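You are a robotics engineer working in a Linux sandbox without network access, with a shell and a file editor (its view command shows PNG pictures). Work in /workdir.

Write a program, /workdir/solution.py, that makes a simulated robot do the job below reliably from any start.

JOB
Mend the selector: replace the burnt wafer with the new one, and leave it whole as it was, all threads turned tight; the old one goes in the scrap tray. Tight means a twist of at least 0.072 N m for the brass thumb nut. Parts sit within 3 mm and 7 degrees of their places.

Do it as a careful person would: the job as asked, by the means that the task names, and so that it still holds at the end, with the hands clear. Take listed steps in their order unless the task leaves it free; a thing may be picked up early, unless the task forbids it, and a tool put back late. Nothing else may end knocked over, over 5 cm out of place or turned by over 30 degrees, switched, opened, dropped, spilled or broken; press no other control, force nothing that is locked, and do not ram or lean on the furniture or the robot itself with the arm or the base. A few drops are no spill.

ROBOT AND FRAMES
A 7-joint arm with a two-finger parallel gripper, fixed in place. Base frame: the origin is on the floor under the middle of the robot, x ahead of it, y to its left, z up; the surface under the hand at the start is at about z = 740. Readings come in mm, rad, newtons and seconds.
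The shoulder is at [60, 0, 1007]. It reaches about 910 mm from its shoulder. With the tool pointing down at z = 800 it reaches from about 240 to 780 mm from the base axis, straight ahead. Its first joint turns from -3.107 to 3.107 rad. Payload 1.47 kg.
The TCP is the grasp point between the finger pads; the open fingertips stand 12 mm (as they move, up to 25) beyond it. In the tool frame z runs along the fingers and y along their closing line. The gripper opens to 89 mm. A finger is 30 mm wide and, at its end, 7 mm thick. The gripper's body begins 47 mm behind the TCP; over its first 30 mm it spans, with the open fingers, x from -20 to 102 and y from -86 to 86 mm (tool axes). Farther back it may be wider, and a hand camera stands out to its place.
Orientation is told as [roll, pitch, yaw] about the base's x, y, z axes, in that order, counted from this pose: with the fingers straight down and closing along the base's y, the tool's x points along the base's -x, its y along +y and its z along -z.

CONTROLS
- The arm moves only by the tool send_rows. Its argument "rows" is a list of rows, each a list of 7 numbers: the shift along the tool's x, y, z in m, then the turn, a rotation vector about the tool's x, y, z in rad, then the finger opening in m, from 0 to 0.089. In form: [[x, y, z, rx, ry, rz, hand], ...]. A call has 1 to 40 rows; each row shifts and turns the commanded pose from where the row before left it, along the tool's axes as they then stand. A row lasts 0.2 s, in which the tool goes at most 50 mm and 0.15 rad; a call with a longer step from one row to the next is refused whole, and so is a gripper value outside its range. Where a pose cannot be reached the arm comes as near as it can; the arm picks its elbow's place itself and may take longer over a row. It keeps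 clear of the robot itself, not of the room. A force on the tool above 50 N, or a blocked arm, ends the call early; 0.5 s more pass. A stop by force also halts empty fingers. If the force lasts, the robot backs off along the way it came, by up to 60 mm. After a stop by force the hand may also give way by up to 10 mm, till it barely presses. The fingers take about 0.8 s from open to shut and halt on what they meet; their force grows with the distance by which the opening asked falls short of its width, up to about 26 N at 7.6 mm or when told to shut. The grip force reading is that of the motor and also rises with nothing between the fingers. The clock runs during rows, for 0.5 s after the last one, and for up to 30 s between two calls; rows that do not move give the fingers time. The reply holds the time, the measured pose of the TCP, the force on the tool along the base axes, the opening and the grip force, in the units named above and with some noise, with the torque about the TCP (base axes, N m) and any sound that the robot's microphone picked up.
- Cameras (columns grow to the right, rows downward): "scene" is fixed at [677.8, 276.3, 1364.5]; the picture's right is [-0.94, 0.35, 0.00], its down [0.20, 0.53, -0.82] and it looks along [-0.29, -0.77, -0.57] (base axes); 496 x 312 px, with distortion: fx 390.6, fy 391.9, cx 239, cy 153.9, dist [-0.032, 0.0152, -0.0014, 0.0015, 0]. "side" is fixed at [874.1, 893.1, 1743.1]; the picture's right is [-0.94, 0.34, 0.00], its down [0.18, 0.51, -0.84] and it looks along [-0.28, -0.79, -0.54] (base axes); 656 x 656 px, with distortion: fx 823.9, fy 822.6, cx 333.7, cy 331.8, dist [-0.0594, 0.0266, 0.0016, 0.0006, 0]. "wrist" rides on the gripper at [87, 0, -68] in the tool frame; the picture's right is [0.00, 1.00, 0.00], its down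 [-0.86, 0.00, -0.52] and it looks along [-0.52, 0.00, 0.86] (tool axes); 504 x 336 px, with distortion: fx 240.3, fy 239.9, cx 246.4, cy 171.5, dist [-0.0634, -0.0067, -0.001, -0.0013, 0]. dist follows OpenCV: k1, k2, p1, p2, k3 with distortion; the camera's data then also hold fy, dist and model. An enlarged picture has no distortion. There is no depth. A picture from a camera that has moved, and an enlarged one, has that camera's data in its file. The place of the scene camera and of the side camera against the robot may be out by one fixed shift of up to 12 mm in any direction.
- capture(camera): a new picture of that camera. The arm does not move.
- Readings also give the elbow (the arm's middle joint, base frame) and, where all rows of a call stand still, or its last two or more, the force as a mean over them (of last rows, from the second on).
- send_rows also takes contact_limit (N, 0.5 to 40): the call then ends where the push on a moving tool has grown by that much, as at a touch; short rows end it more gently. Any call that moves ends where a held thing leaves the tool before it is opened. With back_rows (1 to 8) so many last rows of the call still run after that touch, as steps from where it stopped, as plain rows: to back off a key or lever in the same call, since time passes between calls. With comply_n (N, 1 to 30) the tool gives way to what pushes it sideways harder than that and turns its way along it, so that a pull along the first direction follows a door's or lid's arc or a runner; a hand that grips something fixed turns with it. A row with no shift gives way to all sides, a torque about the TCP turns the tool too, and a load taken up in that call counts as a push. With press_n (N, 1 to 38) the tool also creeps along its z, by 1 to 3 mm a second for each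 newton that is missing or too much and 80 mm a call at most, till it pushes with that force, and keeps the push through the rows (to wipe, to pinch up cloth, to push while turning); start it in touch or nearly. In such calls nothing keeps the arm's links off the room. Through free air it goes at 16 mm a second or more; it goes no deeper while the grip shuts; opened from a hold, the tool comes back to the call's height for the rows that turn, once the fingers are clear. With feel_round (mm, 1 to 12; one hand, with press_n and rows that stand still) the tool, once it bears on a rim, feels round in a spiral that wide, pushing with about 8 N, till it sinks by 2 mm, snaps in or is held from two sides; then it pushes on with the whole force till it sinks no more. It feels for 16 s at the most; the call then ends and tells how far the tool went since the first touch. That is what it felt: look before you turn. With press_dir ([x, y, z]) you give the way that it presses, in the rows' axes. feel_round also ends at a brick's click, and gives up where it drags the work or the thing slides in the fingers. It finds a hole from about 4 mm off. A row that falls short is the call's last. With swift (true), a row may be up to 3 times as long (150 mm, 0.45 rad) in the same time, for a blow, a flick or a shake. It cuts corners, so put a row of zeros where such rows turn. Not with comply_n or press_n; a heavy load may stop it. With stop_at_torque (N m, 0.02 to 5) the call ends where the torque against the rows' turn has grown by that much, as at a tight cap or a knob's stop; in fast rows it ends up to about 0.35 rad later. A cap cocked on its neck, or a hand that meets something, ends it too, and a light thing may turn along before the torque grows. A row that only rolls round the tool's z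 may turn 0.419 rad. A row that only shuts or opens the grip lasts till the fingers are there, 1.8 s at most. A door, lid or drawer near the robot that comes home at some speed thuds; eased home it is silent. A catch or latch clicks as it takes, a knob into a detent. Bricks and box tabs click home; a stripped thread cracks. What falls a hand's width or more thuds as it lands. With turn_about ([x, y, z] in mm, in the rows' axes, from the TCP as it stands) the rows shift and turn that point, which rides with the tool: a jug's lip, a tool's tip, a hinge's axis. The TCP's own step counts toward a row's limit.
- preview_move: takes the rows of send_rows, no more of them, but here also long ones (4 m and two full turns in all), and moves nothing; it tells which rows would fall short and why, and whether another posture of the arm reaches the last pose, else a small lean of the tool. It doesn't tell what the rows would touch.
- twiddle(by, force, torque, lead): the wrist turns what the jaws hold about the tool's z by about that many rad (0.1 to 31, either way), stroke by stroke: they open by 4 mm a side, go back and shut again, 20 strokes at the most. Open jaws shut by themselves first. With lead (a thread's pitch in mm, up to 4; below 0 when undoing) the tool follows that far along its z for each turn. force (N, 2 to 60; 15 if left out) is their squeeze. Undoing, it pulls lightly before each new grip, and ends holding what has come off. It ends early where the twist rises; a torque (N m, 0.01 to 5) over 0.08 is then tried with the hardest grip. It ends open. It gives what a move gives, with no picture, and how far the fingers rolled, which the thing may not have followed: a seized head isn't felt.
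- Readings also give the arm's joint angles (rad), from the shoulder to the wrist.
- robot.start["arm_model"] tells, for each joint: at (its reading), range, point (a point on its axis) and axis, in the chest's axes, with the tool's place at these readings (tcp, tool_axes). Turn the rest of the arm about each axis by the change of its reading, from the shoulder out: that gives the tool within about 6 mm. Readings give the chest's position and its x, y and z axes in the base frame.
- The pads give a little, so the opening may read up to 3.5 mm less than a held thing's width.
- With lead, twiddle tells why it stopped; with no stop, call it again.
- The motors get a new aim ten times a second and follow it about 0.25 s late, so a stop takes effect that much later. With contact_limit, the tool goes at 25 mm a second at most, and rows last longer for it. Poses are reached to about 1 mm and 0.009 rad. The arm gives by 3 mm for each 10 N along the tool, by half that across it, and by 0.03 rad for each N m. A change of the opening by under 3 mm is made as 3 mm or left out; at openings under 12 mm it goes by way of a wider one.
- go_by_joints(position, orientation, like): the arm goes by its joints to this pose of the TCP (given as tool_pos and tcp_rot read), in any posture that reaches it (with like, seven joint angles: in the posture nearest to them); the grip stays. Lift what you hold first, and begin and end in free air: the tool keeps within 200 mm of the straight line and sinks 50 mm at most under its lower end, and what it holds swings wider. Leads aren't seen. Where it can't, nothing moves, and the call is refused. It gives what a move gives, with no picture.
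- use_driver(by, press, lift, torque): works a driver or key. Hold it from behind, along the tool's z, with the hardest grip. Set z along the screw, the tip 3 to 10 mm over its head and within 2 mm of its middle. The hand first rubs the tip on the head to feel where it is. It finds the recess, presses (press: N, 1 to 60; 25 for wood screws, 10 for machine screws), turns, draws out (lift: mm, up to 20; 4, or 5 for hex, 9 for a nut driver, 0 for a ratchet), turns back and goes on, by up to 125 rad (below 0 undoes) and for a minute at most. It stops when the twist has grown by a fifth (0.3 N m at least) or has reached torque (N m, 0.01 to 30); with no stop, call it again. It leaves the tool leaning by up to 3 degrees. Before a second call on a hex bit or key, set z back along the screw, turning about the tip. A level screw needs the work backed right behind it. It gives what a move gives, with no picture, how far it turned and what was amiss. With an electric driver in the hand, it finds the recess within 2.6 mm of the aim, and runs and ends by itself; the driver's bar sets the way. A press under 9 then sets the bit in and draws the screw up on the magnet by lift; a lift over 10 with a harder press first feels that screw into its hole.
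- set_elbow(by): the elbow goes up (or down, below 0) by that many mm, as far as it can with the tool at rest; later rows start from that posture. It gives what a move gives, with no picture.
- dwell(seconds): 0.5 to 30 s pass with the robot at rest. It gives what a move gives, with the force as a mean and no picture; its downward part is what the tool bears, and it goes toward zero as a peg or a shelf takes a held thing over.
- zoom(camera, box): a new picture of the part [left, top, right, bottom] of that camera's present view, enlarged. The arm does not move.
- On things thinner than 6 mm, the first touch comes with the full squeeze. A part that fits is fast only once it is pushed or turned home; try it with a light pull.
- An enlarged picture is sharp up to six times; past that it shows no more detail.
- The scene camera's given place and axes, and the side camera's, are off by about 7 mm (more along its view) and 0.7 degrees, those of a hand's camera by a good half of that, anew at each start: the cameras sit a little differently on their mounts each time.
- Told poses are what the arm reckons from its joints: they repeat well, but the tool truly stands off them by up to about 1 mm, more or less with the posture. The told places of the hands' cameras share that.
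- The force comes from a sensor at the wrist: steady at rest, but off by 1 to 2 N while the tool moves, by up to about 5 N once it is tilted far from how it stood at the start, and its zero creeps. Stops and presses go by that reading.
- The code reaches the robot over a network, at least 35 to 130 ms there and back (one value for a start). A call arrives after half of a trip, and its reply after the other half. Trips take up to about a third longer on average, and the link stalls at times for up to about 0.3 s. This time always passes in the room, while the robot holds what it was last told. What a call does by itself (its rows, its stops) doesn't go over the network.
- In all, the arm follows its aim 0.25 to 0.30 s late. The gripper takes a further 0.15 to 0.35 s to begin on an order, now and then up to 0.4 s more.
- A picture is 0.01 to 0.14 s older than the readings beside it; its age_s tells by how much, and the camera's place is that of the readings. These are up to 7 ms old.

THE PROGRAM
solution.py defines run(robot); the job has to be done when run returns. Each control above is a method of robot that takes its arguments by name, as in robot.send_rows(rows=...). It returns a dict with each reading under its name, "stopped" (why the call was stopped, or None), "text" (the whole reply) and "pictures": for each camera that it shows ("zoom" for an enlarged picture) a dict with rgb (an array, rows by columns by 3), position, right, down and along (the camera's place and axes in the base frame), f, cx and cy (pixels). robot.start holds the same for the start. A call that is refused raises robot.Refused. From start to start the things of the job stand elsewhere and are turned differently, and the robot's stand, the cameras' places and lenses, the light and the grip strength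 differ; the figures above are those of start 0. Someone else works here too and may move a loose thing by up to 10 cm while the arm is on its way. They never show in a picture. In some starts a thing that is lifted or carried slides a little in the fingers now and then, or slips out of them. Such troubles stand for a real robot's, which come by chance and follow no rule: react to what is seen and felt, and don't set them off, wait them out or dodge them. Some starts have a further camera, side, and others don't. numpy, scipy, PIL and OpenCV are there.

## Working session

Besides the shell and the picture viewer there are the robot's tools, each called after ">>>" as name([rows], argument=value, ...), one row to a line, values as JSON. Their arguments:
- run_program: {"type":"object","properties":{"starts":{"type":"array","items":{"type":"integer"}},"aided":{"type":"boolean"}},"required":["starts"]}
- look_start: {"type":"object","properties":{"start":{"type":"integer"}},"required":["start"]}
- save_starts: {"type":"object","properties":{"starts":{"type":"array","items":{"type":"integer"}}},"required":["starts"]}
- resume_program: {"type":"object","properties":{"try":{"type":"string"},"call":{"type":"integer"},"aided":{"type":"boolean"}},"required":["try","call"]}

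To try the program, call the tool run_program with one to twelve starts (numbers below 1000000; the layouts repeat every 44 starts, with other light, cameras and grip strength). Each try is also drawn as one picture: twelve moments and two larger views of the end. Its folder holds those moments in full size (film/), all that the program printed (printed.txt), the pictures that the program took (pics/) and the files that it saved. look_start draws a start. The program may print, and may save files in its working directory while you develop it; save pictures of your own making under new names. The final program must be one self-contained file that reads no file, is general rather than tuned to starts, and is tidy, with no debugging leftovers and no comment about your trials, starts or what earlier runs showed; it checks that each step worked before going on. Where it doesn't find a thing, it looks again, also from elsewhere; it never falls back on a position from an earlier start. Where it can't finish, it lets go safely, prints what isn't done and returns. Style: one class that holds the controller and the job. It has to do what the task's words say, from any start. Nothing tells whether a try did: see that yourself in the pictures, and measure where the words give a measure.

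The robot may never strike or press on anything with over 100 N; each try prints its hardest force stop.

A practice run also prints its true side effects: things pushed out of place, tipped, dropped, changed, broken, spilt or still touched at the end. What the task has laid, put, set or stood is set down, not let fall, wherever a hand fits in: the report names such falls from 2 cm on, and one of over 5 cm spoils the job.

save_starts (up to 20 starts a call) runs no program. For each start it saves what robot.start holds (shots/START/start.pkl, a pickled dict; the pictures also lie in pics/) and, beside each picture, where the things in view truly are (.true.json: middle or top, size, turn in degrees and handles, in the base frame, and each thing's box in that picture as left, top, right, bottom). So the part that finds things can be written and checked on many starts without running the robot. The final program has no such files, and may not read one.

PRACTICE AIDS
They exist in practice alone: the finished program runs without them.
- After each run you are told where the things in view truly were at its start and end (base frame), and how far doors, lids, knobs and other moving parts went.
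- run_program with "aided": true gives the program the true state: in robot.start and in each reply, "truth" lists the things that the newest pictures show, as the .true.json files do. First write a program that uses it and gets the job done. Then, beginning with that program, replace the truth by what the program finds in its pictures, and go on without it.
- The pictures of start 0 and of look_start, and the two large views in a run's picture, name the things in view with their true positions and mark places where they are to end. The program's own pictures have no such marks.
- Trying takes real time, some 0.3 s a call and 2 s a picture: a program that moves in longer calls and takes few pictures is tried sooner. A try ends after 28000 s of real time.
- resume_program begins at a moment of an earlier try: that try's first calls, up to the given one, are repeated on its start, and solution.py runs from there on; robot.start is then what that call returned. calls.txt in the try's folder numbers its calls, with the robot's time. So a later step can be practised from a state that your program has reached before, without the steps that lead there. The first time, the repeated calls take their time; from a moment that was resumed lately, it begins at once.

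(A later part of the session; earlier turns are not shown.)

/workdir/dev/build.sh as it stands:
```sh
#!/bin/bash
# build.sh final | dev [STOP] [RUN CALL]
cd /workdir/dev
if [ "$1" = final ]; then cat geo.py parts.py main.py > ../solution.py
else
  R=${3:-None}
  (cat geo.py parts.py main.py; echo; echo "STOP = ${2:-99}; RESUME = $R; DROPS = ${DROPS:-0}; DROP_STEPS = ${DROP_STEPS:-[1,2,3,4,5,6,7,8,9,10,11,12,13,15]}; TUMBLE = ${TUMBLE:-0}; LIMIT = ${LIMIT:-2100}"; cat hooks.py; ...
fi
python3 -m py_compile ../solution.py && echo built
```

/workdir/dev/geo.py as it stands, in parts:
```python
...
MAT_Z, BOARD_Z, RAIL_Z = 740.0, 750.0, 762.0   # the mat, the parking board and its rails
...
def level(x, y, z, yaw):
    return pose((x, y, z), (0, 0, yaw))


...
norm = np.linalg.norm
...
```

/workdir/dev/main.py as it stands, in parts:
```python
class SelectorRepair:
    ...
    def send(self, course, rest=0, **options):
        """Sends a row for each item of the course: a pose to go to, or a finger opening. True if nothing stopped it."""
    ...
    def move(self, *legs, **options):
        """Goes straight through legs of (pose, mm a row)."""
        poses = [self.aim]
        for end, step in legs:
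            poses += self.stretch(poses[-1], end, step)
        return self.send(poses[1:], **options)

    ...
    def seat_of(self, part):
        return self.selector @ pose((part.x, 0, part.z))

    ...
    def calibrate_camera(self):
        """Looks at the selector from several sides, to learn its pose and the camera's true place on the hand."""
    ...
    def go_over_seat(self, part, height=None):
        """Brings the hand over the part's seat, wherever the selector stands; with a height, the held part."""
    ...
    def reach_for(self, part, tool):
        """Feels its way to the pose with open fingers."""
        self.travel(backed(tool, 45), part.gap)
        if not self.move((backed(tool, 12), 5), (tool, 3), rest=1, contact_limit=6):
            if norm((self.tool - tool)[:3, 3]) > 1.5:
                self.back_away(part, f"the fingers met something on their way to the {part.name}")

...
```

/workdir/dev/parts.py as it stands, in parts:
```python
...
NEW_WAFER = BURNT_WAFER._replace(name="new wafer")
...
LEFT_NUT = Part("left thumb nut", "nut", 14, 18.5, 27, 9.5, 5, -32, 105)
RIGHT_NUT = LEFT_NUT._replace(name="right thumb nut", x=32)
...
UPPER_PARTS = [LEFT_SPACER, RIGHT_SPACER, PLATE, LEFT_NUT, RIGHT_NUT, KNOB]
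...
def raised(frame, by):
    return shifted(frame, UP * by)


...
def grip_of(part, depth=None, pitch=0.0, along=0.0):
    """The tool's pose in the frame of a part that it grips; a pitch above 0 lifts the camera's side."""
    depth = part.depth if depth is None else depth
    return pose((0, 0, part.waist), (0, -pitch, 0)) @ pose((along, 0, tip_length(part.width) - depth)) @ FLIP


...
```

View /workdir/runs/032_start136/film.png

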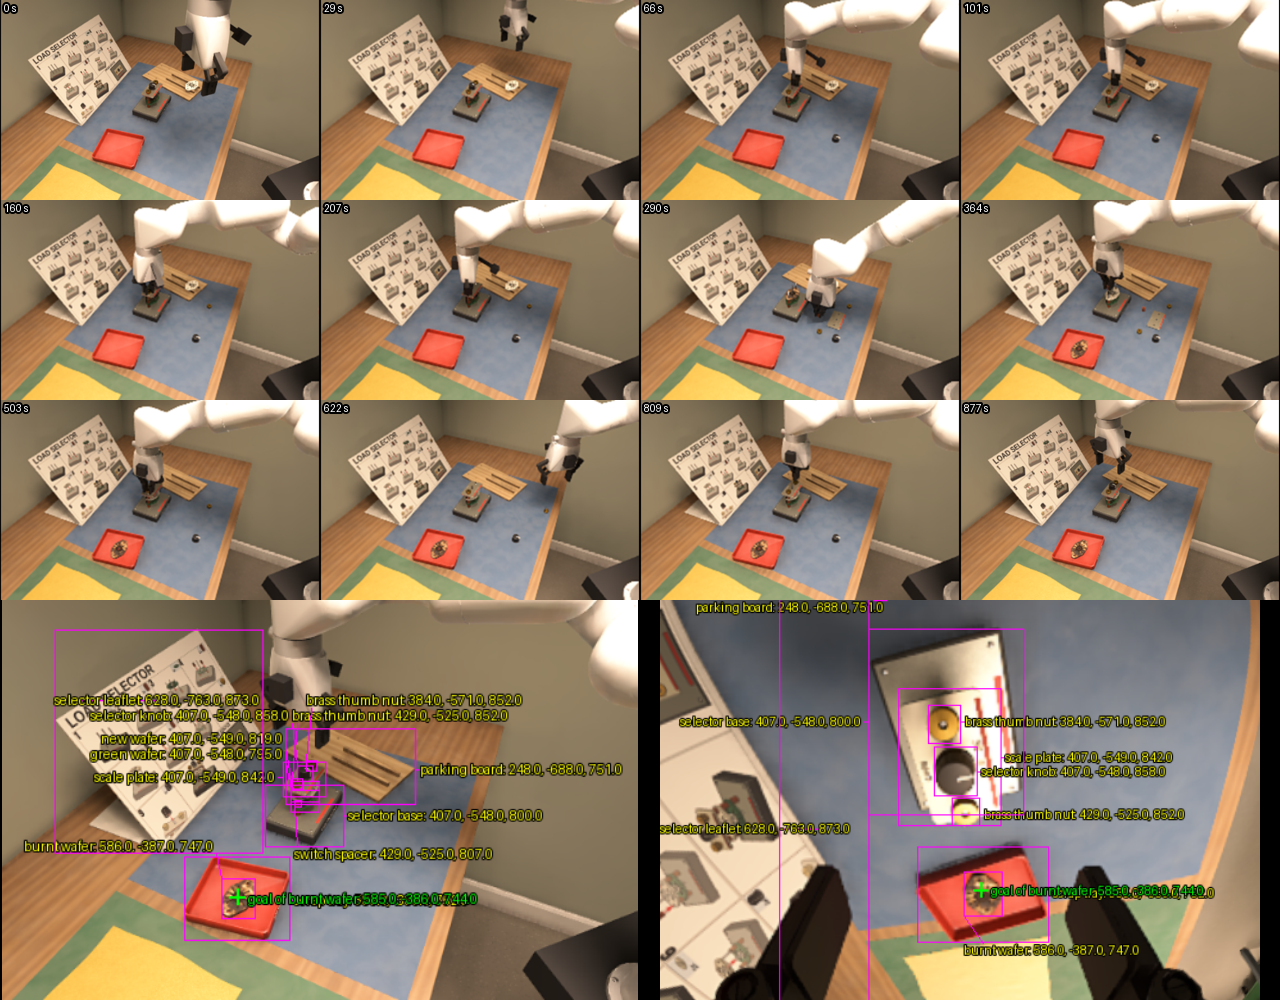

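```bash
cd /workdir; cat dev/hooks.py; ls runs | tr '\n' ' '; sed -n 350,410p runs/032_start136/calls.txt | cut -c1-120
```

```text
# ======================= development harness =======================
import pickle, sys, os, time, traceback, threading, random, signal
np.set_printoptions(suppress=True, precision=2, linewidth=200)
LOG = open('log.txt', 'w')
DEV = dict(n=0, job=None, k=0)
def log(*a): print(*a, file=LOG, flush=True)
def rel(T):
    j = DEV['job']
    if j is not None and j.selector is not None: T = inverse(j.selector) @ T
    return T
def ps(T, tool=False):
    T = rel(T); R = T @ FLIP if tool else T
    e = np.degrees(Rotation.from_matrix(R[:3, :3]).as_euler('xyz'))
    return '(%.2f %.2f %.2f | %.1f %.1f %.1f)' % (*T[:3, 3], *e)
def where():
    f = sys._getframe(2); names = []
    while f:
        if 'self' in f.f_locals and isinstance(f.f_locals['self'], SelectorRepair) and f.f_code.co_name not in ('send', 'run', 'wrapped'): names.append(f.f_code.co_name)
        f = f.f_back
    return '<'.join(names[:3])
SEEN = {}
def note_truth(truth):
    j = DEV['job']
    if j is None or j.selector is None: return
    for t in truth:
        if 'centre' not in t: continue
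        old = SEEN.setdefault(t['name'], [])
        key = np.array([*t['centre'], t.get('tilt', 0) / 5])
        if old and all(norm(key - k) > 2.5 for k in old) and not (j.held and t['centre'][2] > 850):
            p = carried(inverse(j.selector), np.array(t['centre']))
            log('      TRUTH', t['name'], np.round(p), 'yaw %.0f' % np.degrees(wrap(math.radians(t['yaw']) - yaw_of(j.selector))), 'tilt', t.get('tilt'))
        if all(norm(key - k) > 2.5 for k in old): old.append(key)
def inject(r, kw):
    j = DEV['job']; rows = np.array(kw['rows'])
    if not (j.held and len(kw) == 1 and abs(rows[:, :3]).sum() > 0.1 and DEV.get('drop') == DEV.get('step')): return r.send_rows(**kw)
    DEV['drop'] = None; rng = DEV['rng']
    k = rng.randrange(0, max(1, len(rows) - 4)); rows = rows[:k + 3]; rows[k:, 6] = (j.held.width + 8) / 1000
    if rng.random() < TUMBLE and j.held.kind not in FLAT and j.tool[2, 3] < 850:
        rows = np.array([[0, 0, -0.03, 0, 0, 0, 0]] * 2 + [[0, 0, 0, 0, 0.13, 0, 0]] * rng.randrange(6, 10) + [[0] * 6 + [0.04]] * 2)
    r.send_rows(rows=rows.tolist()); r.send_rows(rows=[[0] * 6 + [rows[-1, 6]]] * 2)
    o = r.send_rows(rows=[[0] * 7]); o['stopped'] = 'row 1: the held thing left the tool (INJECTED); the commanded pose is now the measured one'
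    log('      INJECTED DROP', j.held.name)
    return o
def watchdog():
    while True:
        time.sleep(5)
        if time.time() - DEV['t0'] > LIMIT or time.time() - DEV['beat'] > 240:
            log('!! WATCHDOG'); os._exit(3)
class Spy:
    def __init__(s, r): s._r = r; s.start = r.start; s.Refused = r.Refused
    def __getattr__(s, name):
        def call(**kw):
            DEV['beat'] = time.time()
            try: o = inject(s._r, kw) if name == 'send_rows' else getattr(s._r, name)(**kw)
            except s._r.Refused as e:
                log('REFUSED', name, e); raise
            DEV['n'] += 1
            if o.get('truth'): DEV['truth'] = o['truth']; note_truth(o['truth'])
            if 'tool_pos' in o:
                T = pose(o['tool_pos'] + DEV['job'].reading_shift); T[:3, :3] = Rotation.from_euler('xyz', o['tcp_rot']).as_matrix() @ np.diag([-1, 1, -1])
                j = DEV['job']; F = np.array(o['ft_force']); M = np.array(o['moment'])
                if j.selector is not None: F = j.selector[:3, :3].T @ F; M = j.selector[:3, :3].T @ M
                log(DEV['n'], 't%.0f' % o['clock'], where(), ps(T, True), 'F%.1f,%.1f,%.1f' % tuple(F), ('m%.1f' % o['mean force'][2]) if 'mean force' in o else '', 'Mz%.3f' % M[2], 'o%.1f/%.0f' % (o['opening'], o['grip_force']), 'j7 %.2f' % o['joint angles'][6], (o['stopped'] or '')[11:75])
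                extra = [l for l in o['text'].split('\n') if not any(l.startswith(k) for k in ('clock', 'tool_pos', 'tcp_rot', 'ft_force', 'moment', 'opening', 'grip_force', 'joint', 'elbow', 'chest', 'mean force', 'stopped'))]
                if extra: log('      TEXT', ' | '.join(extra)[:400])
            return o
        return call
PARTS = {p.name: p for p in [NEW_WAFER, BURNT_WAFER, TRAY] + UPPER_PARTS}
_refine = refine
def refine(views, piece, frame, spread, reach=1.5):
    out, q = _refine(views, piece, frame, spread, reach)
    if spread[0] == 0.2 or 'fit_resting' in where(): return out, q
    name = next((n for n, p in SHAPES.items() if p is piece), 'selector'); v = views[-1]; j = DEV['job']
    hand = inverse(v['tool']) @ out
    e = np.degrees(Rotation.from_matrix((FLIP @ hand)[:3, :3]).as_euler('xyz'))
    log('   ', DEV['n'], 'FIT', where(), name, ps(out), 'q%.2f' % q, 'hand', hand[:3, 3], e)
    im = v['rgb'].copy(); P, _ = visible_edges(v, piece, out)
    for u in project(v, carried(out, P)): cv2.circle(im, (int(u[0] * 8), int(u[1] * 8)), 5, (0, 255, 0), -1, cv2.LINE_AA, 3)
    DEV['k'] += 1; cv2.imwrite('ov_%03d_%d.jpg' % (DEV['n'], DEV['k']), im[..., ::-1])
    return out, q
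_fr = SelectorRepair.fit_resting
def fit_resting(self, part, views, spots):
    f, q = _fr(self, part, views, spots)
    log('   ', DEV['n'], 'REST', len(views), part.name, np.round(carried(inverse(self.selector), middle_of(part, f)), 1), 'tilt %.0f q%.2f' % (np.degrees(tilt_of(f)), q))
    return f, q
SelectorRepair.fit_resting = fit_resting
_look = SelectorRepair.look
def look(self, *a, **k):
    v = _look(self, *a, **k)
    pickle.dump({**{x: y for x, y in v.items() if x != 'rgb'}, 'selector': self.selector, 'lying': [(p.name, f) for p, f in self.lying.items()], 'stack': len(self.stack), 'held': self.held and self.held.name, 'in_hand': self.in_hand, 'where': where(), 'truth': DEV.get('truth')}, open('view_%03d.pkl' % DEV['n'], 'wb'))
    return v
SelectorRepair.look = look
class Pk(pickle.Pickler):
    def persistent_id(s, o): return o.name if isinstance(o, Part) else None
class Un(pickle.Unpickler):
    def persistent_load(s, n): return PARTS[n]
def run(robot):
    spy = Spy(robot)
    if RESUME:
        global STOP
        sts = [(Un(open('/workdir/runs/%s/state_%03d.pkl' % r[:2], 'rb')).load(), r) for r in RESUME]
        st, res = min(sts, key=lambda s: norm(s[0]['job']['tool'][:3, 3] - robot.start['tool_pos']))
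        STOP = res[2]; log('RESUMED', res)
        job = SelectorRepair.__new__(SelectorRepair); job.__dict__.update(st['job']); job.robot = spy; job.read(robot.start); DEV['n'] = res[1]; first = st['step']
    else:
        job = SelectorRepair(spy); first = 0
    DEV['job'] = job
    DEV['t0'] = DEV['beat'] = time.time(); threading.Thread(target=watchdog, daemon=True).start()
    DEV['rng'] = rng = random.Random(8668 if RESUME else int(sum(robot.start['pictures']['wrist']['rgb'].ravel()[::97].astype(int))))
    drops = rng.sample(DROP_STEPS, min(DROPS, len(DROP_STEPS)))
    steps = job.steps()
    def wrap_step(k, fn):
        def wrapped(*a):
            if k < first or k >= STOP: return
            if DEV.get('step') != k: DEV['drop'] = k if k in drops else None
            DEV['step'] = k
            Pk(open('state_%03d.pkl' % DEV['n'], 'wb')).dump(dict(step=k, job={x: y for x, y in job.__dict__.items() if x not in ('robot', 'steps')}))
            log('== STEP', k, fn.__name__, [s.name for s in a], 'at call', DEV['n'], 'cpu %.0f real %.0f' % (time.process_time(), time.time() - DEV['t0']))
            try: return fn(*a)
            except Exception as e:
                log('!! ', repr(e), '' if isinstance(e, Setback) else traceback.format_exc()); raise
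        return wrapped
    job.steps = lambda: [(st[0], wrap_step(k, st[1])) + tuple(st[2:]) for k, st in enumerate(steps)]
    job.run()
    Pk(open('state_%03d.pkl' % DEV['n'], 'wb')).dump(dict(step=STOP, job={x: y for x, y in job.__dict__.items() if x not in ('robot', 'steps')}))
    log('== END', DEV['n'], 'offset', job.camera_offset[:3, 3], np.degrees(turn_of(job.camera_offset)), 'selector', job.selector[:3, 3] if job.selector is not None else None)
004_start0 005_start0 006_start0 007_start0 008_start0 009_start0 010_start0 011_start0 012_start0 012_start16 012_start25 012_start34 012_start36 012_start5 013_start0 014_start0 014_start5 015_start0 015_start5 016_start10 016_start19 016_start34 016_start5 017_start19 018_start19 019_start19 020_start19 021_start10 021_start25 022_start100 022_start101 022_start102 022_start103 022_start104 022_start105 022_start106 022_start107 022_start108 022_start109 022_start110 022_start111 023_start112 023_start113 023_start114 023_start115 023_start116 023_start117 023_start118 023_start119 023_start120 023_start121 023_start122 023_start123 024_start112 025_start112 025_start113 025_start114 025_start115 026_start116 026_start117 026_start118 026_start119 026_start120 026_start121 026_start122 026_start123 026_start124 026_start125 026_start126 026_start127 027_start126 028_start121 029_start126 030_start121 031_start116 031_start117 031_start118 031_start119 031_start120 031_start121 031_start122 031_start124 032_start128 032_start129 032_start130 032_start131 032_start132 032_start133 032_start134 032_start135 032_start136 032_start137 032_start138 032_start139 350 761.0 s send_rows
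351 764.6 s send_rows
352 768.6 s send_rows
353 770.2 s send_rows
354 773.8 s send_rows
355 777.7 s send_rows
356 779.3 s send_rows
357 783.3 s send_rows
358 787.3 s send_rows
359 788.7 s send_rows
360 790.4 s send_rows
361 802.9 s twiddle
362 803.9 s send_rows
363 808.1 s send_rows
364 809.5 s send_rows
365 813.1 s send_rows
366 814.1 s send_rows
367 815.3 s send_rows
368 816.5 s send_rows
369 816.5 s zoom
370 816.7 s zoom
371 819.0 s send_rows
372 819.0 s zoom
373 820.1 s send_rows
374 823.1 s send_rows
375 834.8 s twiddle
376 836.0 s send_rows
377 838.4 s send_rows
378 838.5 s zoom
379 839.7 s send_rows
380 842.7 s send_rows
381 843.9 s send_rows
382 845.1 s send_rows
383 848.3 s send_rows
384 848.4 s zoom
385 848.5 s zoom
386 849.9 s send_rows
387 854.3 s send_rows
388 855.9 s send_rows
389 857.1 s send_rows
390 858.1 s send_rows
391 859.5 s send_rows
392 862.5 s send_rows
393 866.1 s send_rows
394 867.5 s send_rows
395 868.7 s send_rows
396 869.9 s send_rows
397 871.1 s send_rows
398 871.9 s send_rows
399 873.1 s send_rows
400 874.3 s send_rows
401 874.3 s zoom
402 874.5 s zoom
403 875.3 s send_rows
404 876.5 s send_rows
405 877.3 s send_rows
```

```bash
cd /workdir; sed -n 270,520p dev/main.py
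```

```text
        """Goes near a part that lies upright about at frame. Returns its pose, or None."""
        handy = min(variants(frame, (0, 180)), key=lambda each: abs(roll_of(each @ FLIP) - 1))
        if part is TRAY:
            self.travel(self.over(handy, CLEAR_Z, 20), 89)
        else:
            tool = within_reach(raised(handy @ grip_of(part), 60))
            self.travel(self.over(handy, CLEAR_Z) if self.touches(part, tool) else tool, part.gap)
        return self.fit_lying(part, frame)

    def others_like(self, part):
        """The middles of the known things that look like the part."""
        fixed = {"spacer": [(x, 0, z) for x in (-32, 32) for z in (43, 67)], "wafer": [(0, 0, 55)]}
        things = {**self.lying, **{other: self.seat_of(other) for other in self.stack}}
        return ([middle_of(other, frame) for other, frame in things.items()
                 if other != part and abs(other.width - part.width) < 12]
                + [carried(self.selector, np.array(point)) for point in fixed.get(part.kind, [])])

    def hints(self, part, view, place, z, span, count):
        """Spots at height z round a place where the view hints at the part, leaving out what is known."""
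        large = part.kind not in RESTING_TILTS
        spot = level(*place[:2], z, yaw_of(self.selector))
        frames = [frame for tilt in RESTING_TILTS.get(part.kind, (0,))[:3]
                  for frame in resting_poses(part, spot, tilt, 6 if large else 30)]
        fresh, spots = without_edges(view, self.selector_shape(part), self.selector), []
        for frame in sweep([fresh], SHAPES[part.kind], frames, span, 3.0 if large else 1.5, 40):
            middle = middle_of(part, frame)
            corner = middle + (part.width / 4, part.width / 4, part.height / 2)
            known = any(norm((middle - other) * (1, 1, 0.6)) < 12 for other in self.others_like(part))
            at_leaflet = carried(inverse(self.selector), middle)[1] > 130 and not large
            if not (known or at_leaflet or hidden(corner[None], view["pose"][:3, 3], view["screens"])[0]):
                spots.append(shifted(spot, (middle - spot[:3, 3]) * (1, 1, 0)))
        return spots[:count]

    def selector_floors(self, part):
        """The heights at which the part can come to rest on the selector."""
        top = max([58] + [other.z + other.height for other in self.stack if other.kind in FLAT])
        heights = {SHAFT_TOP if part.kind in FLAT else LID_TOP, top, part.z + 4.5 * (part.kind == "nut")}
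        return [MAT_Z + height for height in sorted(heights)]

    def likely_spots(self, part, place):
        """Where the part may lie round a place: on the mat, on the board or on the selector."""
        view = self.look_for(part)
        floors = (RAIL_Z, MAT_Z) if part.kind in FLAT else (MAT_Z,)
        spots = [spot for z in floors for spot in self.hints(part, view, place, z, 135, 4 // len(floors))]
        if part is not TRAY and norm((place - self.selector[:3, 3])[:2]) < 130:
            view = self.look_for(part, self.selector[:3, 3] + 60 * UP, 170)
            for z in self.selector_floors(part):
                spots += self.hints(part, view, self.selector[:3, 3], z, *((72, 3) if z < MAT_Z + 40 else (45, 1)))
        return spots

    @staticmethod
    def best_fit(part, views, frames, floor):
        """The pose near one of the given ones that agrees best with the views, and how well it does."""
        piece = SHAPES[part.kind]
        flat_view = len(views) == 1 and part.kind not in RESTING_TILTS and tilt_of(frames[0]) < 0.01
        frame = right_way_round(views[-1], part, sweep(views, piece, frames, 9)[0])
        frame = refine(views, piece, frame, (3, 3, 0, 0, 0, 0.1) if flat_view else (2, 2, 2, 0.1, 0.1, 0.1), 1.0)[0]
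        shares = [agreement(view, piece, frame) for view in views]
        off_floor = abs(outline_of(part, frame)[:, 2].min() - floor) * (len(views) - 1)
        return frame, (min(shares) + np.mean(shares)) / 2 - 0.015 * off_floor

    def fit_resting(self, part, views, spots):
        """The pose that agrees best with the views, of all ways to rest at one of the spots, and how well it does."""
        step = 15 if part.width < 30 else 4
        fits = [self.best_fit(part, views, resting_poses(part, spot, tilt, step), spot[2, 3])
                for spot in spots for tilt in RESTING_TILTS.get(part.kind, (0,))]
        if part.kind in FLAT and max(share for _, share in fits) < 0.7:
            for spot in spots:
                flat = sweep(views[:1], SHAPES[part.kind], resting_poses(part, spot, 0, step), 9)[0]
                for turns in LEANINGS:
                    frames = [shifted(each, along_ray(views[0], middle_of(part, flat), middle[2]) - middle)
                              for each in leaning_poses(part, flat, turns) for middle in [middle_of(part, each)]]
                    fits.append(self.best_fit(part, views, frames, spot[2, 3]))
        return max(fits, key=lambda fit: fit[1])

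    def confirm(self, part, first, frame):
        """Looks at a likely part from another side. Returns the pose that both views agree on, or None."""
        middle, seen_from = middle_of(part, frame), roll_of(first["tool"])
        self.view_from(middle, seen_from - math.copysign(1.3, seen_from), max(CLEAR_Z, middle[2] + 90))
        second = self.look_for(part, middle, max(90, 2 * part.width + 20))
        floors = [z for z in [MAT_Z, BOARD_Z, RAIL_Z] + self.selector_floors(part) if abs(z - middle[2]) < 36]
        spots = [level(*along_ray(first, middle, z + part.height / 2)[:2], z, yaw_of(self.selector)) for z in floors]
        frame, share = self.fit_resting(part, [first, second], spots or [frame])
        middle = middle_of(part, frame)
        known = any(norm(middle - other) < 10 for other in self.others_like(part))
        in_base = clashes((middle - 3 * UP)[None], solids_at(BASE_SHAPE, self.selector)[:1])
        return frame if share > (0.48 if part.kind in FLAT else 0.34) and not (known or in_base) else None

    def search(self, part, around, views=10):
        """Looks for a loose thing round a place, from one side after another, and then farther afield."""
        stands = [(around, roll) for roll in (1.57, 0.2, -1.57)]
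        stands += [(carried(self.selector, np.array([x, y, 0])), roll)
                   for x, y, roll in ((0, -170, 1.57), (0, 0, 0), (190, -90, 1.57), (-190, -90, 1.57),
                                      (0, 40, -1.57), (190, 60, 0), (-190, 60, 0))]
        for point, roll in stands[:views]:
            place = np.array([*point[:2], MAT_Z])
            self.view_from(place, roll, CLEAR_Z + 10 if self.held or part.kind in RESTING_TILTS else 960, 10)
            looks = []
            for spot in self.likely_spots(part, place):
                view = self.look_for(part, middle_of(part, spot), max(70, 1.5 * part.width + 40))
                looks.append((view, *self.fit_resting(part, [view], [spot])))
                if looks[-1][2] > 0.6:
                    break
            for view, frame, share in sorted(looks, key=lambda look: -look[2])[:3]:
                if share > (0.5 if part is TRAY else 0.33):
                    frame = frame if part is TRAY else self.confirm(part, view, frame)
                    if frame is not None:
                        return self.settled(part, frame)
        raise Setback(f"the {part.name} was not found")

    def settled(self, part, frame):
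        """The pose, made exact where it shows the part standing on the mat or the rails."""
        if part.kind == "spacer" and frame[2, 2] < 0:
            frame = frame @ pose(part.height * UP) @ FLIP
        if tilt_of(frame) > (0.06 if part.kind in FLAT else 0.25):
            return frame
        z = next((z for z in (MAT_Z, RAIL_Z) if abs(frame[2, 3] - z) < 2), frame[2, 3])
        return level(*middle_of(part, frame)[:2], z, yaw_of(self.selector if part.kind in ROUND else frame))

    def locate(self, part, views=10):
        """Finds a loose thing: where it was last seen, or else wherever it has got to."""
        last = self.lying[part]
        frame = self.look_closely(part, last) if on_known_floor(last) else None
        if frame is None:
            frame = self.search(part, last[:3, 3], views)
            closer = self.look_closely(part, frame) if on_known_floor(frame) else None
            frame = frame if closer is None else closer
        self.lying[part] = frame
        return frame

    def locate_neighbours(self, part):
        """Looks again at the loose things near a part, as they may have been pushed."""
        for other, frame in list(self.lying.items()):
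            if other != part and room_between(part, self.lying[part], other, frame) < 23:
                with suppress(Setback):
                    self.locate(other, views=2)

    def measure_held(self):
        """Sees how the part sits in the fingers. A slide takes it down or tips it about the closing line."""
        part, self.held = self.held, None
        piece = SHAPES[part.kind]
        view = self.look(middle_of(part, self.tool @ self.in_hand), max(65, part.width + 35))
        self.held = part
        expected = view["tool"] @ self.in_hand
        flat = part.kind in FLAT
        turn = 0.05 * flat
        frame = sweep([view], piece, [expected], 1.0, 0.5)[0]
        frame, share = refine([view], piece, frame, (2, 2, 0, 0, 0.03 * flat, turn), 0.8)
        if share < (0.7 if flat else 0.5) or abs((inverse(expected) @ frame)[0, 3]) > 1.1:
            middle = pose((0, 0, part.waist))
            slid = [raised(expected, -down) @ middle @ pose(turn=(0, math.radians(tilt), 0)) @ inverse(middle)
                    for down in np.arange(-2, 12, 0.7) for tilt in range(-15, 16, 3)]
            other = sweep([view], piece, slid, 2.0 if flat else 0.5, 0.5)[0]
            other, other_share = refine([view], piece, other, (1 if flat else 0.02, 2, 3, 0.02, 0.1, turn), 0.8)
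            if other_share > share - 0.05:
                frame, share = other, other_share
        if share < 0.35:
            raise Setback(f"the {part.name} does not sit in the fingers as it should")
        self.in_hand = inverse(view["tool"]) @ frame

    # ------------------------------------------------------------ picking up and putting down

    def obstacles(self, part):
        """The solids of the mat and of all known things but the part."""
        solids = [np.array([[0, 0, 1, 1 - MAT_Z]])] + solids_at(self.selector_shape(part), self.selector)
        return solids + [solid for other, frame in self.lying.items() if other != part
                         for solid in solids_at(SHAPES[other.kind], frame)]

    def touches(self, part, tool):
        """Whether the hand, opened for the part, would touch anything else at this pose."""
        return clashes(carried(tool, hand_points(part)), self.obstacles(part))

    def first_free(self, part, tools):
        """The first of the poses that has not failed yet and to which the hand, opened for the part, can get."""
        points, solids = hand_points(part), self.obstacles(part)
        for tool in tools:
            way_in = [backed(tool, by) for by in (0, 15, 30, 45)] + [raised(backed(tool, 45), 30)]
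            if (overreach(way_in[3]) < 0 and overreach(tool) < 0 and abs(roll_of(tool)) < 2.85
                    and not any(norm((tool - failed)[:3] * (8, 8, 8, 1)) < 5 for failed in self.failed_grips)
                    and not any(clashes(carried(each, points), solids) for each in way_in)):
                return tool
        return None

    def way_out(self, part, frame):
        """A short level shift that meets as little as can be, and after which the part can be gripped."""
        outline, middle = outline_of(part, frame), middle_of(part, frame)
        rest = level(*middle[:2], outline[:, 2].min(), yaw_of(frame)) if part.kind in FLAT else frame
        things = [(200, solids_at(self.selector_shape(part), self.selector))]
        things += [(200 if other is TRAY else 60, solids_at(SHAPES[other.kind], each))
                   for other, each in self.lying.items() if other != part]

        def cost(shift):
            way = np.vstack([outline[::3] + UP + shift * k for k in np.linspace(1, 8 / norm(shift), 9)])
            x, y, _ = carried(inverse(self.selector), middle + shift)
            return (norm(shift) + sum(price for price, solids in things if clashes(way, solids))
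                    + 4 * max(0, -250 - y, abs(x) - 240, y - 100))

        shifts = sorted((length * each[:3, 0] for length in (20, 35, 50, 70, 95)
                         for each in variants(self.selector, range(0, 360, 15))), key=cost)
        for shift in shifts:
            ends = [shifted(rest, shift * k) for k in (1 - 8 / norm(shift), 1)]
            under = any(norm((ends[0] - each)[:2, 3]) < 0.6 * part.width
                        for other, each in self.lying.items() if other not in (part, TRAY))
            if (not (under or clashes(outline_of(part, ends[0]) + UP, self.obstacles(part)))
                    and all(self.first_free(part, islice(grips_of(part, end), 30)) is not None for end in ends)):
                return shift
        return shifts[0]

    def draw_clear(self, part, frame):
        """Sets the shut fingertips on a part that cannot be gripped where it lies, and draws it out."""
        way, shut = self.way_out(part, frame), part._replace(width=0, gap=2, waist=0)
        tool = self.first_free(shut, (
            level(*(middle_of(part, frame) + x * frame[:3, 0] + rise * UP), yaw_of(self.selector) + yaw)
            @ grip_of(shut, 0, pitch, 15 * bool(pitch))
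            for x, pitch, rise, yaw in product((0, 25, -25) if part.kind in FLAT else (0,), (0, 0.35, 0.7, 1.0),
                                               range(5, 30, 6), np.radians(range(0, 360, 15)))))
        if tool is None:
            raise Setback(f"the {part.name} lies where the fingers cannot get to it")
        self.failed_grips.append(tool)
        self.reach_for(shut, raised(tool, 3))
        self.move((raised(tool, -25), 1), contact_limit=2.5)
        if lowest_tip(shut, self.tool) > outline_of(part, frame)[:, 2].min() + 2.5:
            self.press(DRAGGING, self.stretch(self.aim, shifted(self.aim, way), 3))
            self.lying[part] = shifted(frame, way)
        self.move((backed(self.aim, 45), 10))

    def reach_for(self, part, tool):
        """Feels its way to the pose with open fingers."""
        self.travel(backed(tool, 45), part.gap)
        if not self.move((backed(tool, 12), 5), (tool, 3), rest=1, contact_limit=6):
            if norm((self.tool - tool)[:3, 3]) > 1.5:
                self.back_away(part, f"the fingers met something on their way to the {part.name}")

    def back_away(self, part, reason):
        self.held = None
        self.send([part.gap])
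        self.move((backed(self.aim, 45), 10))
        raise Setback(reason)

    def take(self, part, frame, tool):
        self.reach_for(part, tool)
        self.send([0])
        askew = abs(tool[:3, 1] @ frame[:3, 2]) > 0.2
        if not (abs(self.opening - part.width) < 4 or askew and 0.55 * part.width < self.opening < part.gap - 3):
            self.back_away(part, f"the fingers did not find the {part.name}")
        self.held, self.in_hand = part, inverse(tool) @ frame
        self.in_hand[::2, 3] = (inverse(self.tool) @ frame)[::2, 3]

    def lift(self, by, limit):
        """Draws the held part back along the fingers, and lets go of it if it sticks."""
        part, end = self.held, backed(self.aim, by)
```

```bash
cd /workdir; grep -rh -i "twiddle" runs/0[12]*/log.txt runs/0[012]*/printed.txt 2>/dev/null | cut -c1-420 | tail -20
```

```text
(no output)
```

```bash
cd /workdir/dev; cat > measure.py <<'EOF'


class Wrap:
    def __init__(s, r):
        s._r = r; s.Refused = r.Refused
        s.start = {**r.start, 'pictures': r.capture(camera='wrist')['pictures']}
    def __getattr__(s, n): return getattr(s._r, n)
def run(robot):
    w = Wrap(robot); job = SelectorRepair(w)
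    def truth():
        return robot.capture(camera='scene')['truth'] + robot.capture(camera='wrist')['truth']
    t = next(t for t in truth() if t['name'] == 'scale plate')
    job.selector = level(*t['centre'][:2], MAT_Z, math.radians(t['yaw'])); job.stack = [NEW_WAFER] + UPPER_PARTS
    job.calibrate_camera()
    for nut in (RIGHT_NUT, LEFT_NUT):
        job.go_over_seat(nut); job.reach_for(nut, job.seat_of(nut) @ grip_of(nut)); job.send([0], rest=2)
        base = job.aim
        def report(a):
            o = robot.send_rows(rows=[[0] * 7] * 3)
            ts = [t for t in truth() if t['name'] == 'brass thumb nut' and norm(np.array(t['centre'][:2]) - job.seat_of(nut)[:2, 3]) < 5]
            print(nut.name, 'hand turned %.2f' % a, 'Mz %.3f' % o['moment'][2], 'nut', [(t['centre'], t['yaw']) for t in ts[:1]])
        report(0)
        for a in (0.05, 0.1, 0.15, 0.2, 0.1, 0, -0.05, -0.1, -0.15, -0.2, -0.3, -0.4, -0.5, -0.6, -0.8, -1.0):
            job.send([base @ level(0, 0, 0, a)]); report(a)
        job.send([nut.gap]); job.move((raised(job.aim, 30), 10))
EOF
cat geo.py parts.py main.py measure.py > ../solution.py; python3 -m py_compile ../solution.py; grep -n "RIGHT_NUT\|LEFT_NUT\|TIGHTENING" parts.py | head
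```

```text
15:LEFT_NUT = Part("left thumb nut", "nut", 14, 18.5, 27, 9.5, 5, -32, 105)
16:RIGHT_NUT = LEFT_NUT._replace(name="right thumb nut", x=32)
20:UPPER_PARTS = [LEFT_SPACER, RIGHT_SPACER, PLATE, LEFT_NUT, RIGHT_NUT, KNOB]
24:TIGHTENING = 0.14      # N m, about twice of what counts as tight
31:PARKING = {KNOB: (-85, -215), RIGHT_NUT: (100, -215), LEFT_NUT: (-80, -150), PLATE: (10, -190),
```

>>> resume_program(try="032_start136", call=405, aided=true)

```text
start 136: the program ran to its end; ended at 996 s after 164 calls; force stops 0; side effects: none; picture: runs/033_start136/film.png
truly, at the start (base frame, mm): switch spacer middle [384.0, -571.0, 783.0], turned -135.0 degrees; switch spacer middle [429.0, -525.0, 807.0], turned -135.0 degrees; switch spacer middle [384.0, -571.0, 807.0], turned -135.0 degrees; green wafer middle [407.0, -548.0, 795.0], turned -135.0 degrees; new wafer middle [199.0, -601.0, 765.0], turned -151.0 degrees; scale plate middle [407.0, -548.0, 842.0], turned -135.0 degrees; brass thumb nut middle [429.0, -525.0, 852.0], turned -135.0 degrees; brass thumb nut middle [384.0, -571.0, 852.0], turned -135.0 degrees; selector knob middle [407.0, -548.0, 858.0], turned -135.0 degrees; burnt wafer middle [407.0, -548.0, 819.0], turned -135.0 degrees; scrap top [585.0, -386.0, 744.0], turned -124.0 degrees; scrap tray middle [585.0, -386.0, 752.0], turned -124.0 degrees; selector base middle [407.0, -548.0, 800.0], turned -135.0 degrees
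truly, at the end (base frame, mm): switch spacer middle [428.0, -525.0, 783.0], turned -136.0 degrees; switch spacer middle [382.0, -569.0, 783.0], turned -137.0 degrees; switch spacer middle [429.0, -525.0, 807.0], turned -137.0 degrees; switch spacer middle [382.0, -569.0, 807.0], turned -137.0 degrees; green wafer middle [405.0, -547.0, 795.0], turned -137.0 degrees; new wafer middle [405.0, -547.0, 819.0], turned -137.0 degrees; scale plate middle [405.0, -547.0, 842.0], turned -137.0 degrees; brass thumb nut middle [428.0, -525.0, 852.0], turned -109.0 degrees; brass thumb nut middle [382.0, -568.0, 852.0], turned 43.0 degrees; selector knob middle [405.0, -547.0, 858.0], turned -137.0 degrees; burnt wafer middle [586.0, -387.0, 747.0], turned -135.0 degrees; scrap top [585.0, -386.0, 744.0], turned -124.0 degrees; selector base middle [405.0, -547.0, 800.0], turned -137.0 degrees; scrap tray middle [585.0, -386.0, 752.0], turned -124.0 degrees; parking board middle [248.0, -688.0, 751.0], turned -151.0 degrees; selector leaflet middle [628.0, -763.0, 873.0], turned -132.0 degrees
ut hand turned 0.15 Mz 0.030 nut [([384.0, -571.0, 852.0], -23.0)]
right thumb nut hand turned 0.20 Mz 0.030 nut [([384.0, -571.0, 852.0], -25.0)]
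right thumb nut hand turned 0.10 Mz -0.020 nut [([384.0, -571.0, 852.0], -20.0)]
right thumb nut hand turned 0.00 Mz -0.010 nut [([384.0, -571.0, 852.0], -14.0)]
right thumb nut hand turned -0.05 Mz -0.030 nut [([384.0, -571.0, 852.0], -11.0)]
right thumb nut hand turned -0.10 Mz -0.020 nut [([384.0, -571.0, 852.0], -8.0)]
right thumb nut hand turned -0.15 Mz -0.030 nut [([384.0, -571.0, 852.0], -6.0)]
right thumb nut hand turned -0.20 Mz -0.030 nut [([384.0, -571.0, 852.0], -3.0)]
right thumb nut hand turned -0.30 Mz 0.000 nut [([384.0, -571.0, 852.0], 3.0)]
right thumb nut hand turned -0.40 Mz -0.010 nut [([384.0, -571.0, 852.0], 9.0)]
right thumb nut hand turned -0.50 Mz -0.260 nut [([384.0, -571.0, 852.0], 12.0)]
right thumb nut hand turned -0.60 Mz -0.170 nut [([384.0, -571.0, 852.0], 18.0)]
right thumb nut hand turned -0.80 Mz -0.080 nut [([384.0, -571.0, 852.0], 29.0)]
right thumb nut hand turned -1.00 Mz -0.030 nut [([384.0, -571.0, 852.0], 41.0)]
left thumb nut hand turned 0.00 Mz -0.030 nut [([428.0, -525.0, 852.0], -172.0)]
left thumb nut hand turned 0.05 Mz 0.020 nut [([428.0, -525.0, 852.0], -172.0)]
left thumb nut hand turned 0.10 Mz 0.010 nut [([428.0, -525.0, 852.0], -172.0)]
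left thumb nut hand turned 0.15 Mz 0.020 nut [([428.0, -525.0, 852.0], -174.0)]
left thumb nut hand turned 0.20 Mz 0.030 nut [([428.0, -525.0, 852.0], -176.0)]
left thumb nut hand turned 0.10 Mz -0.040 nut [([428.0, -525.0, 852.0], -172.0)]
left thumb nut hand turned 0.00 Mz -0.040 nut [([428.0, -525.0, 852.0], -166.0)]
left thumb nut hand turned -0.05 Mz -0.030 nut [([428.0, -525.0, 852.0], -163.0)]
left thumb nut hand turned -0.10 Mz -0.030 nut [([428.0, -525.0, 852.0], -160.0)]
left thumb nut hand turned -0.15 Mz -0.030 nut [([428.0, -525.0, 852.0], -158.0)]
left thumb nut hand turned -0.20 Mz -0.030 nut [([428.0, -525.0, 852.0], -155.0)]
left thumb nut hand turned -0.30 Mz -0.020 nut [([428.0, -525.0, 852.0], -149.0)]
left thumb nut hand turned -0.40 Mz -0.010 nut [([428.0, -525.0, 852.0], -143.0)]
left thumb nut hand turned -0.50 Mz -0.210 nut [([428.0, -525.0, 852.0], -139.0)]
left thumb nut hand turned -0.60 Mz -0.180 nut [([428.0, -525.0, 852.0], -134.0)]
left thumb nut hand turned -0.80 Mz -0.110 nut [([428.0, -525.0, 852.0], -121.0)]
left thumb nut hand turned -1.00 Mz -0.060 nut [([428.0, -525.0, 852.0], -109.0)]
```

```bash
cd /workdir/dev; ./build.sh final
```

```text
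built
```

```bash
cd /workdir; cat runs/033_start136/printed.txt | head -20; for f in runs/022_start100/log.txt runs/023_start112/log.txt; do echo == $f; grep -n -A1 "screw_on\|tighten" $f | cut -c1-330 | tail -42; done
```

```text
right thumb nut hand turned 0.00 Mz -0.040 nut [([384.0, -571.0, 852.0], -21.0)]
right thumb nut hand turned 0.05 Mz 0.020 nut [([384.0, -571.0, 852.0], -21.0)]
right thumb nut hand turned 0.10 Mz 0.030 nut [([384.0, -571.0, 852.0], -21.0)]
right thumb nut hand turned 0.15 Mz 0.030 nut [([384.0, -571.0, 852.0], -23.0)]
right thumb nut hand turned 0.20 Mz 0.030 nut [([384.0, -571.0, 852.0], -25.0)]
right thumb nut hand turned 0.10 Mz -0.020 nut [([384.0, -571.0, 852.0], -20.0)]
right thumb nut hand turned 0.00 Mz -0.010 nut [([384.0, -571.0, 852.0], -14.0)]
right thumb nut hand turned -0.05 Mz -0.030 nut [([384.0, -571.0, 852.0], -11.0)]
right thumb nut hand turned -0.10 Mz -0.020 nut [([384.0, -571.0, 852.0], -8.0)]
right thumb nut hand turned -0.15 Mz -0.030 nut [([384.0, -571.0, 852.0], -6.0)]
right thumb nut hand turned -0.20 Mz -0.030 nut [([384.0, -571.0, 852.0], -3.0)]
right thumb nut hand turned -0.30 Mz 0.000 nut [([384.0, -571.0, 852.0], 3.0)]
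right thumb nut hand turned -0.40 Mz -0.010 nut [([384.0, -571.0, 852.0], 9.0)]
right thumb nut hand turned -0.50 Mz -0.260 nut [([384.0, -571.0, 852.0], 12.0)]
right thumb nut hand turned -0.60 Mz -0.170 nut [([384.0, -571.0, 852.0], 18.0)]
right thumb nut hand turned -0.80 Mz -0.080 nut [([384.0, -571.0, 852.0], 29.0)]
right thumb nut hand turned -1.00 Mz -0.030 nut [([384.0, -571.0, 852.0], 41.0)]
left thumb nut hand turned 0.00 Mz -0.030 nut [([428.0, -525.0, 852.0], -172.0)]
left thumb nut hand turned 0.05 Mz 0.020 nut [([428.0, -525.0, 852.0], -172.0)]
left thumb nut hand turned 0.10 Mz 0.010 nut [([428.0, -525.0, 852.0], -172.0)]
== runs/022_start100/log.txt
== runs/023_start112/log.txt
```

```bash
cd /workdir; for r in runs/00[4-9]_start0 runs/01[0-5]_start0; do echo == $r $(ls $r | grep -v "ov_\|view_\|state_" | tr '\n' ' '); grep -h -i "twist\|torque" $r/printed.txt $r/log.txt 2>/dev/null | cut -c1-300 | head -12; done; ls dev dev/old
```

```text
== runs/004_start0 calls.txt film film.png pics printed.txt solution.py
== runs/005_start0 calls.txt film film.png pics printed.txt solution.py
== runs/006_start0 calls.txt film film.png pics printed.txt solution.py
== runs/007_start0 calls.txt film film.png pics printed.txt solution.py
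== runs/008_start0 calls.txt film film.png pics printed.txt solution.py
== runs/009_start0 calls.txt film film.png pics printed.txt solution.py
== runs/010_start0 calls.txt film film.png pics printed.txt solution.py
== runs/011_start0 calls.txt film film.png pics printed.txt solution.py
== runs/012_start0 calls.txt film film.png pics printed.txt solution.py truth_1218.json
== runs/013_start0 calls.txt film film.png pics printed.txt solution.py
== runs/014_start0 film film.png log.txt pics printed.txt solution.py
== runs/015_start0 calls.txt film film.png log.txt pics printed.txt solution.py
dev:
build.sh
cal.pkl
feat.pkl
geo.py
hooks.py
main.py
measure.py
offl.py
old
parts.py
shapes.py
t1.py
t10.py
t11.py
t12.py
t13.py
t14.py
t15.py
t16.py
t17.py
t18.py
t2.py
t3.py
t4.py
t5.py
t6.py
t7.py
t8.py
t9.py

dev/old:
geo_022.py
hooks_v1.py
main_022.py
main_v1.py
parts_022.py
parts_v1.py
solution_batch032.py
v26
```

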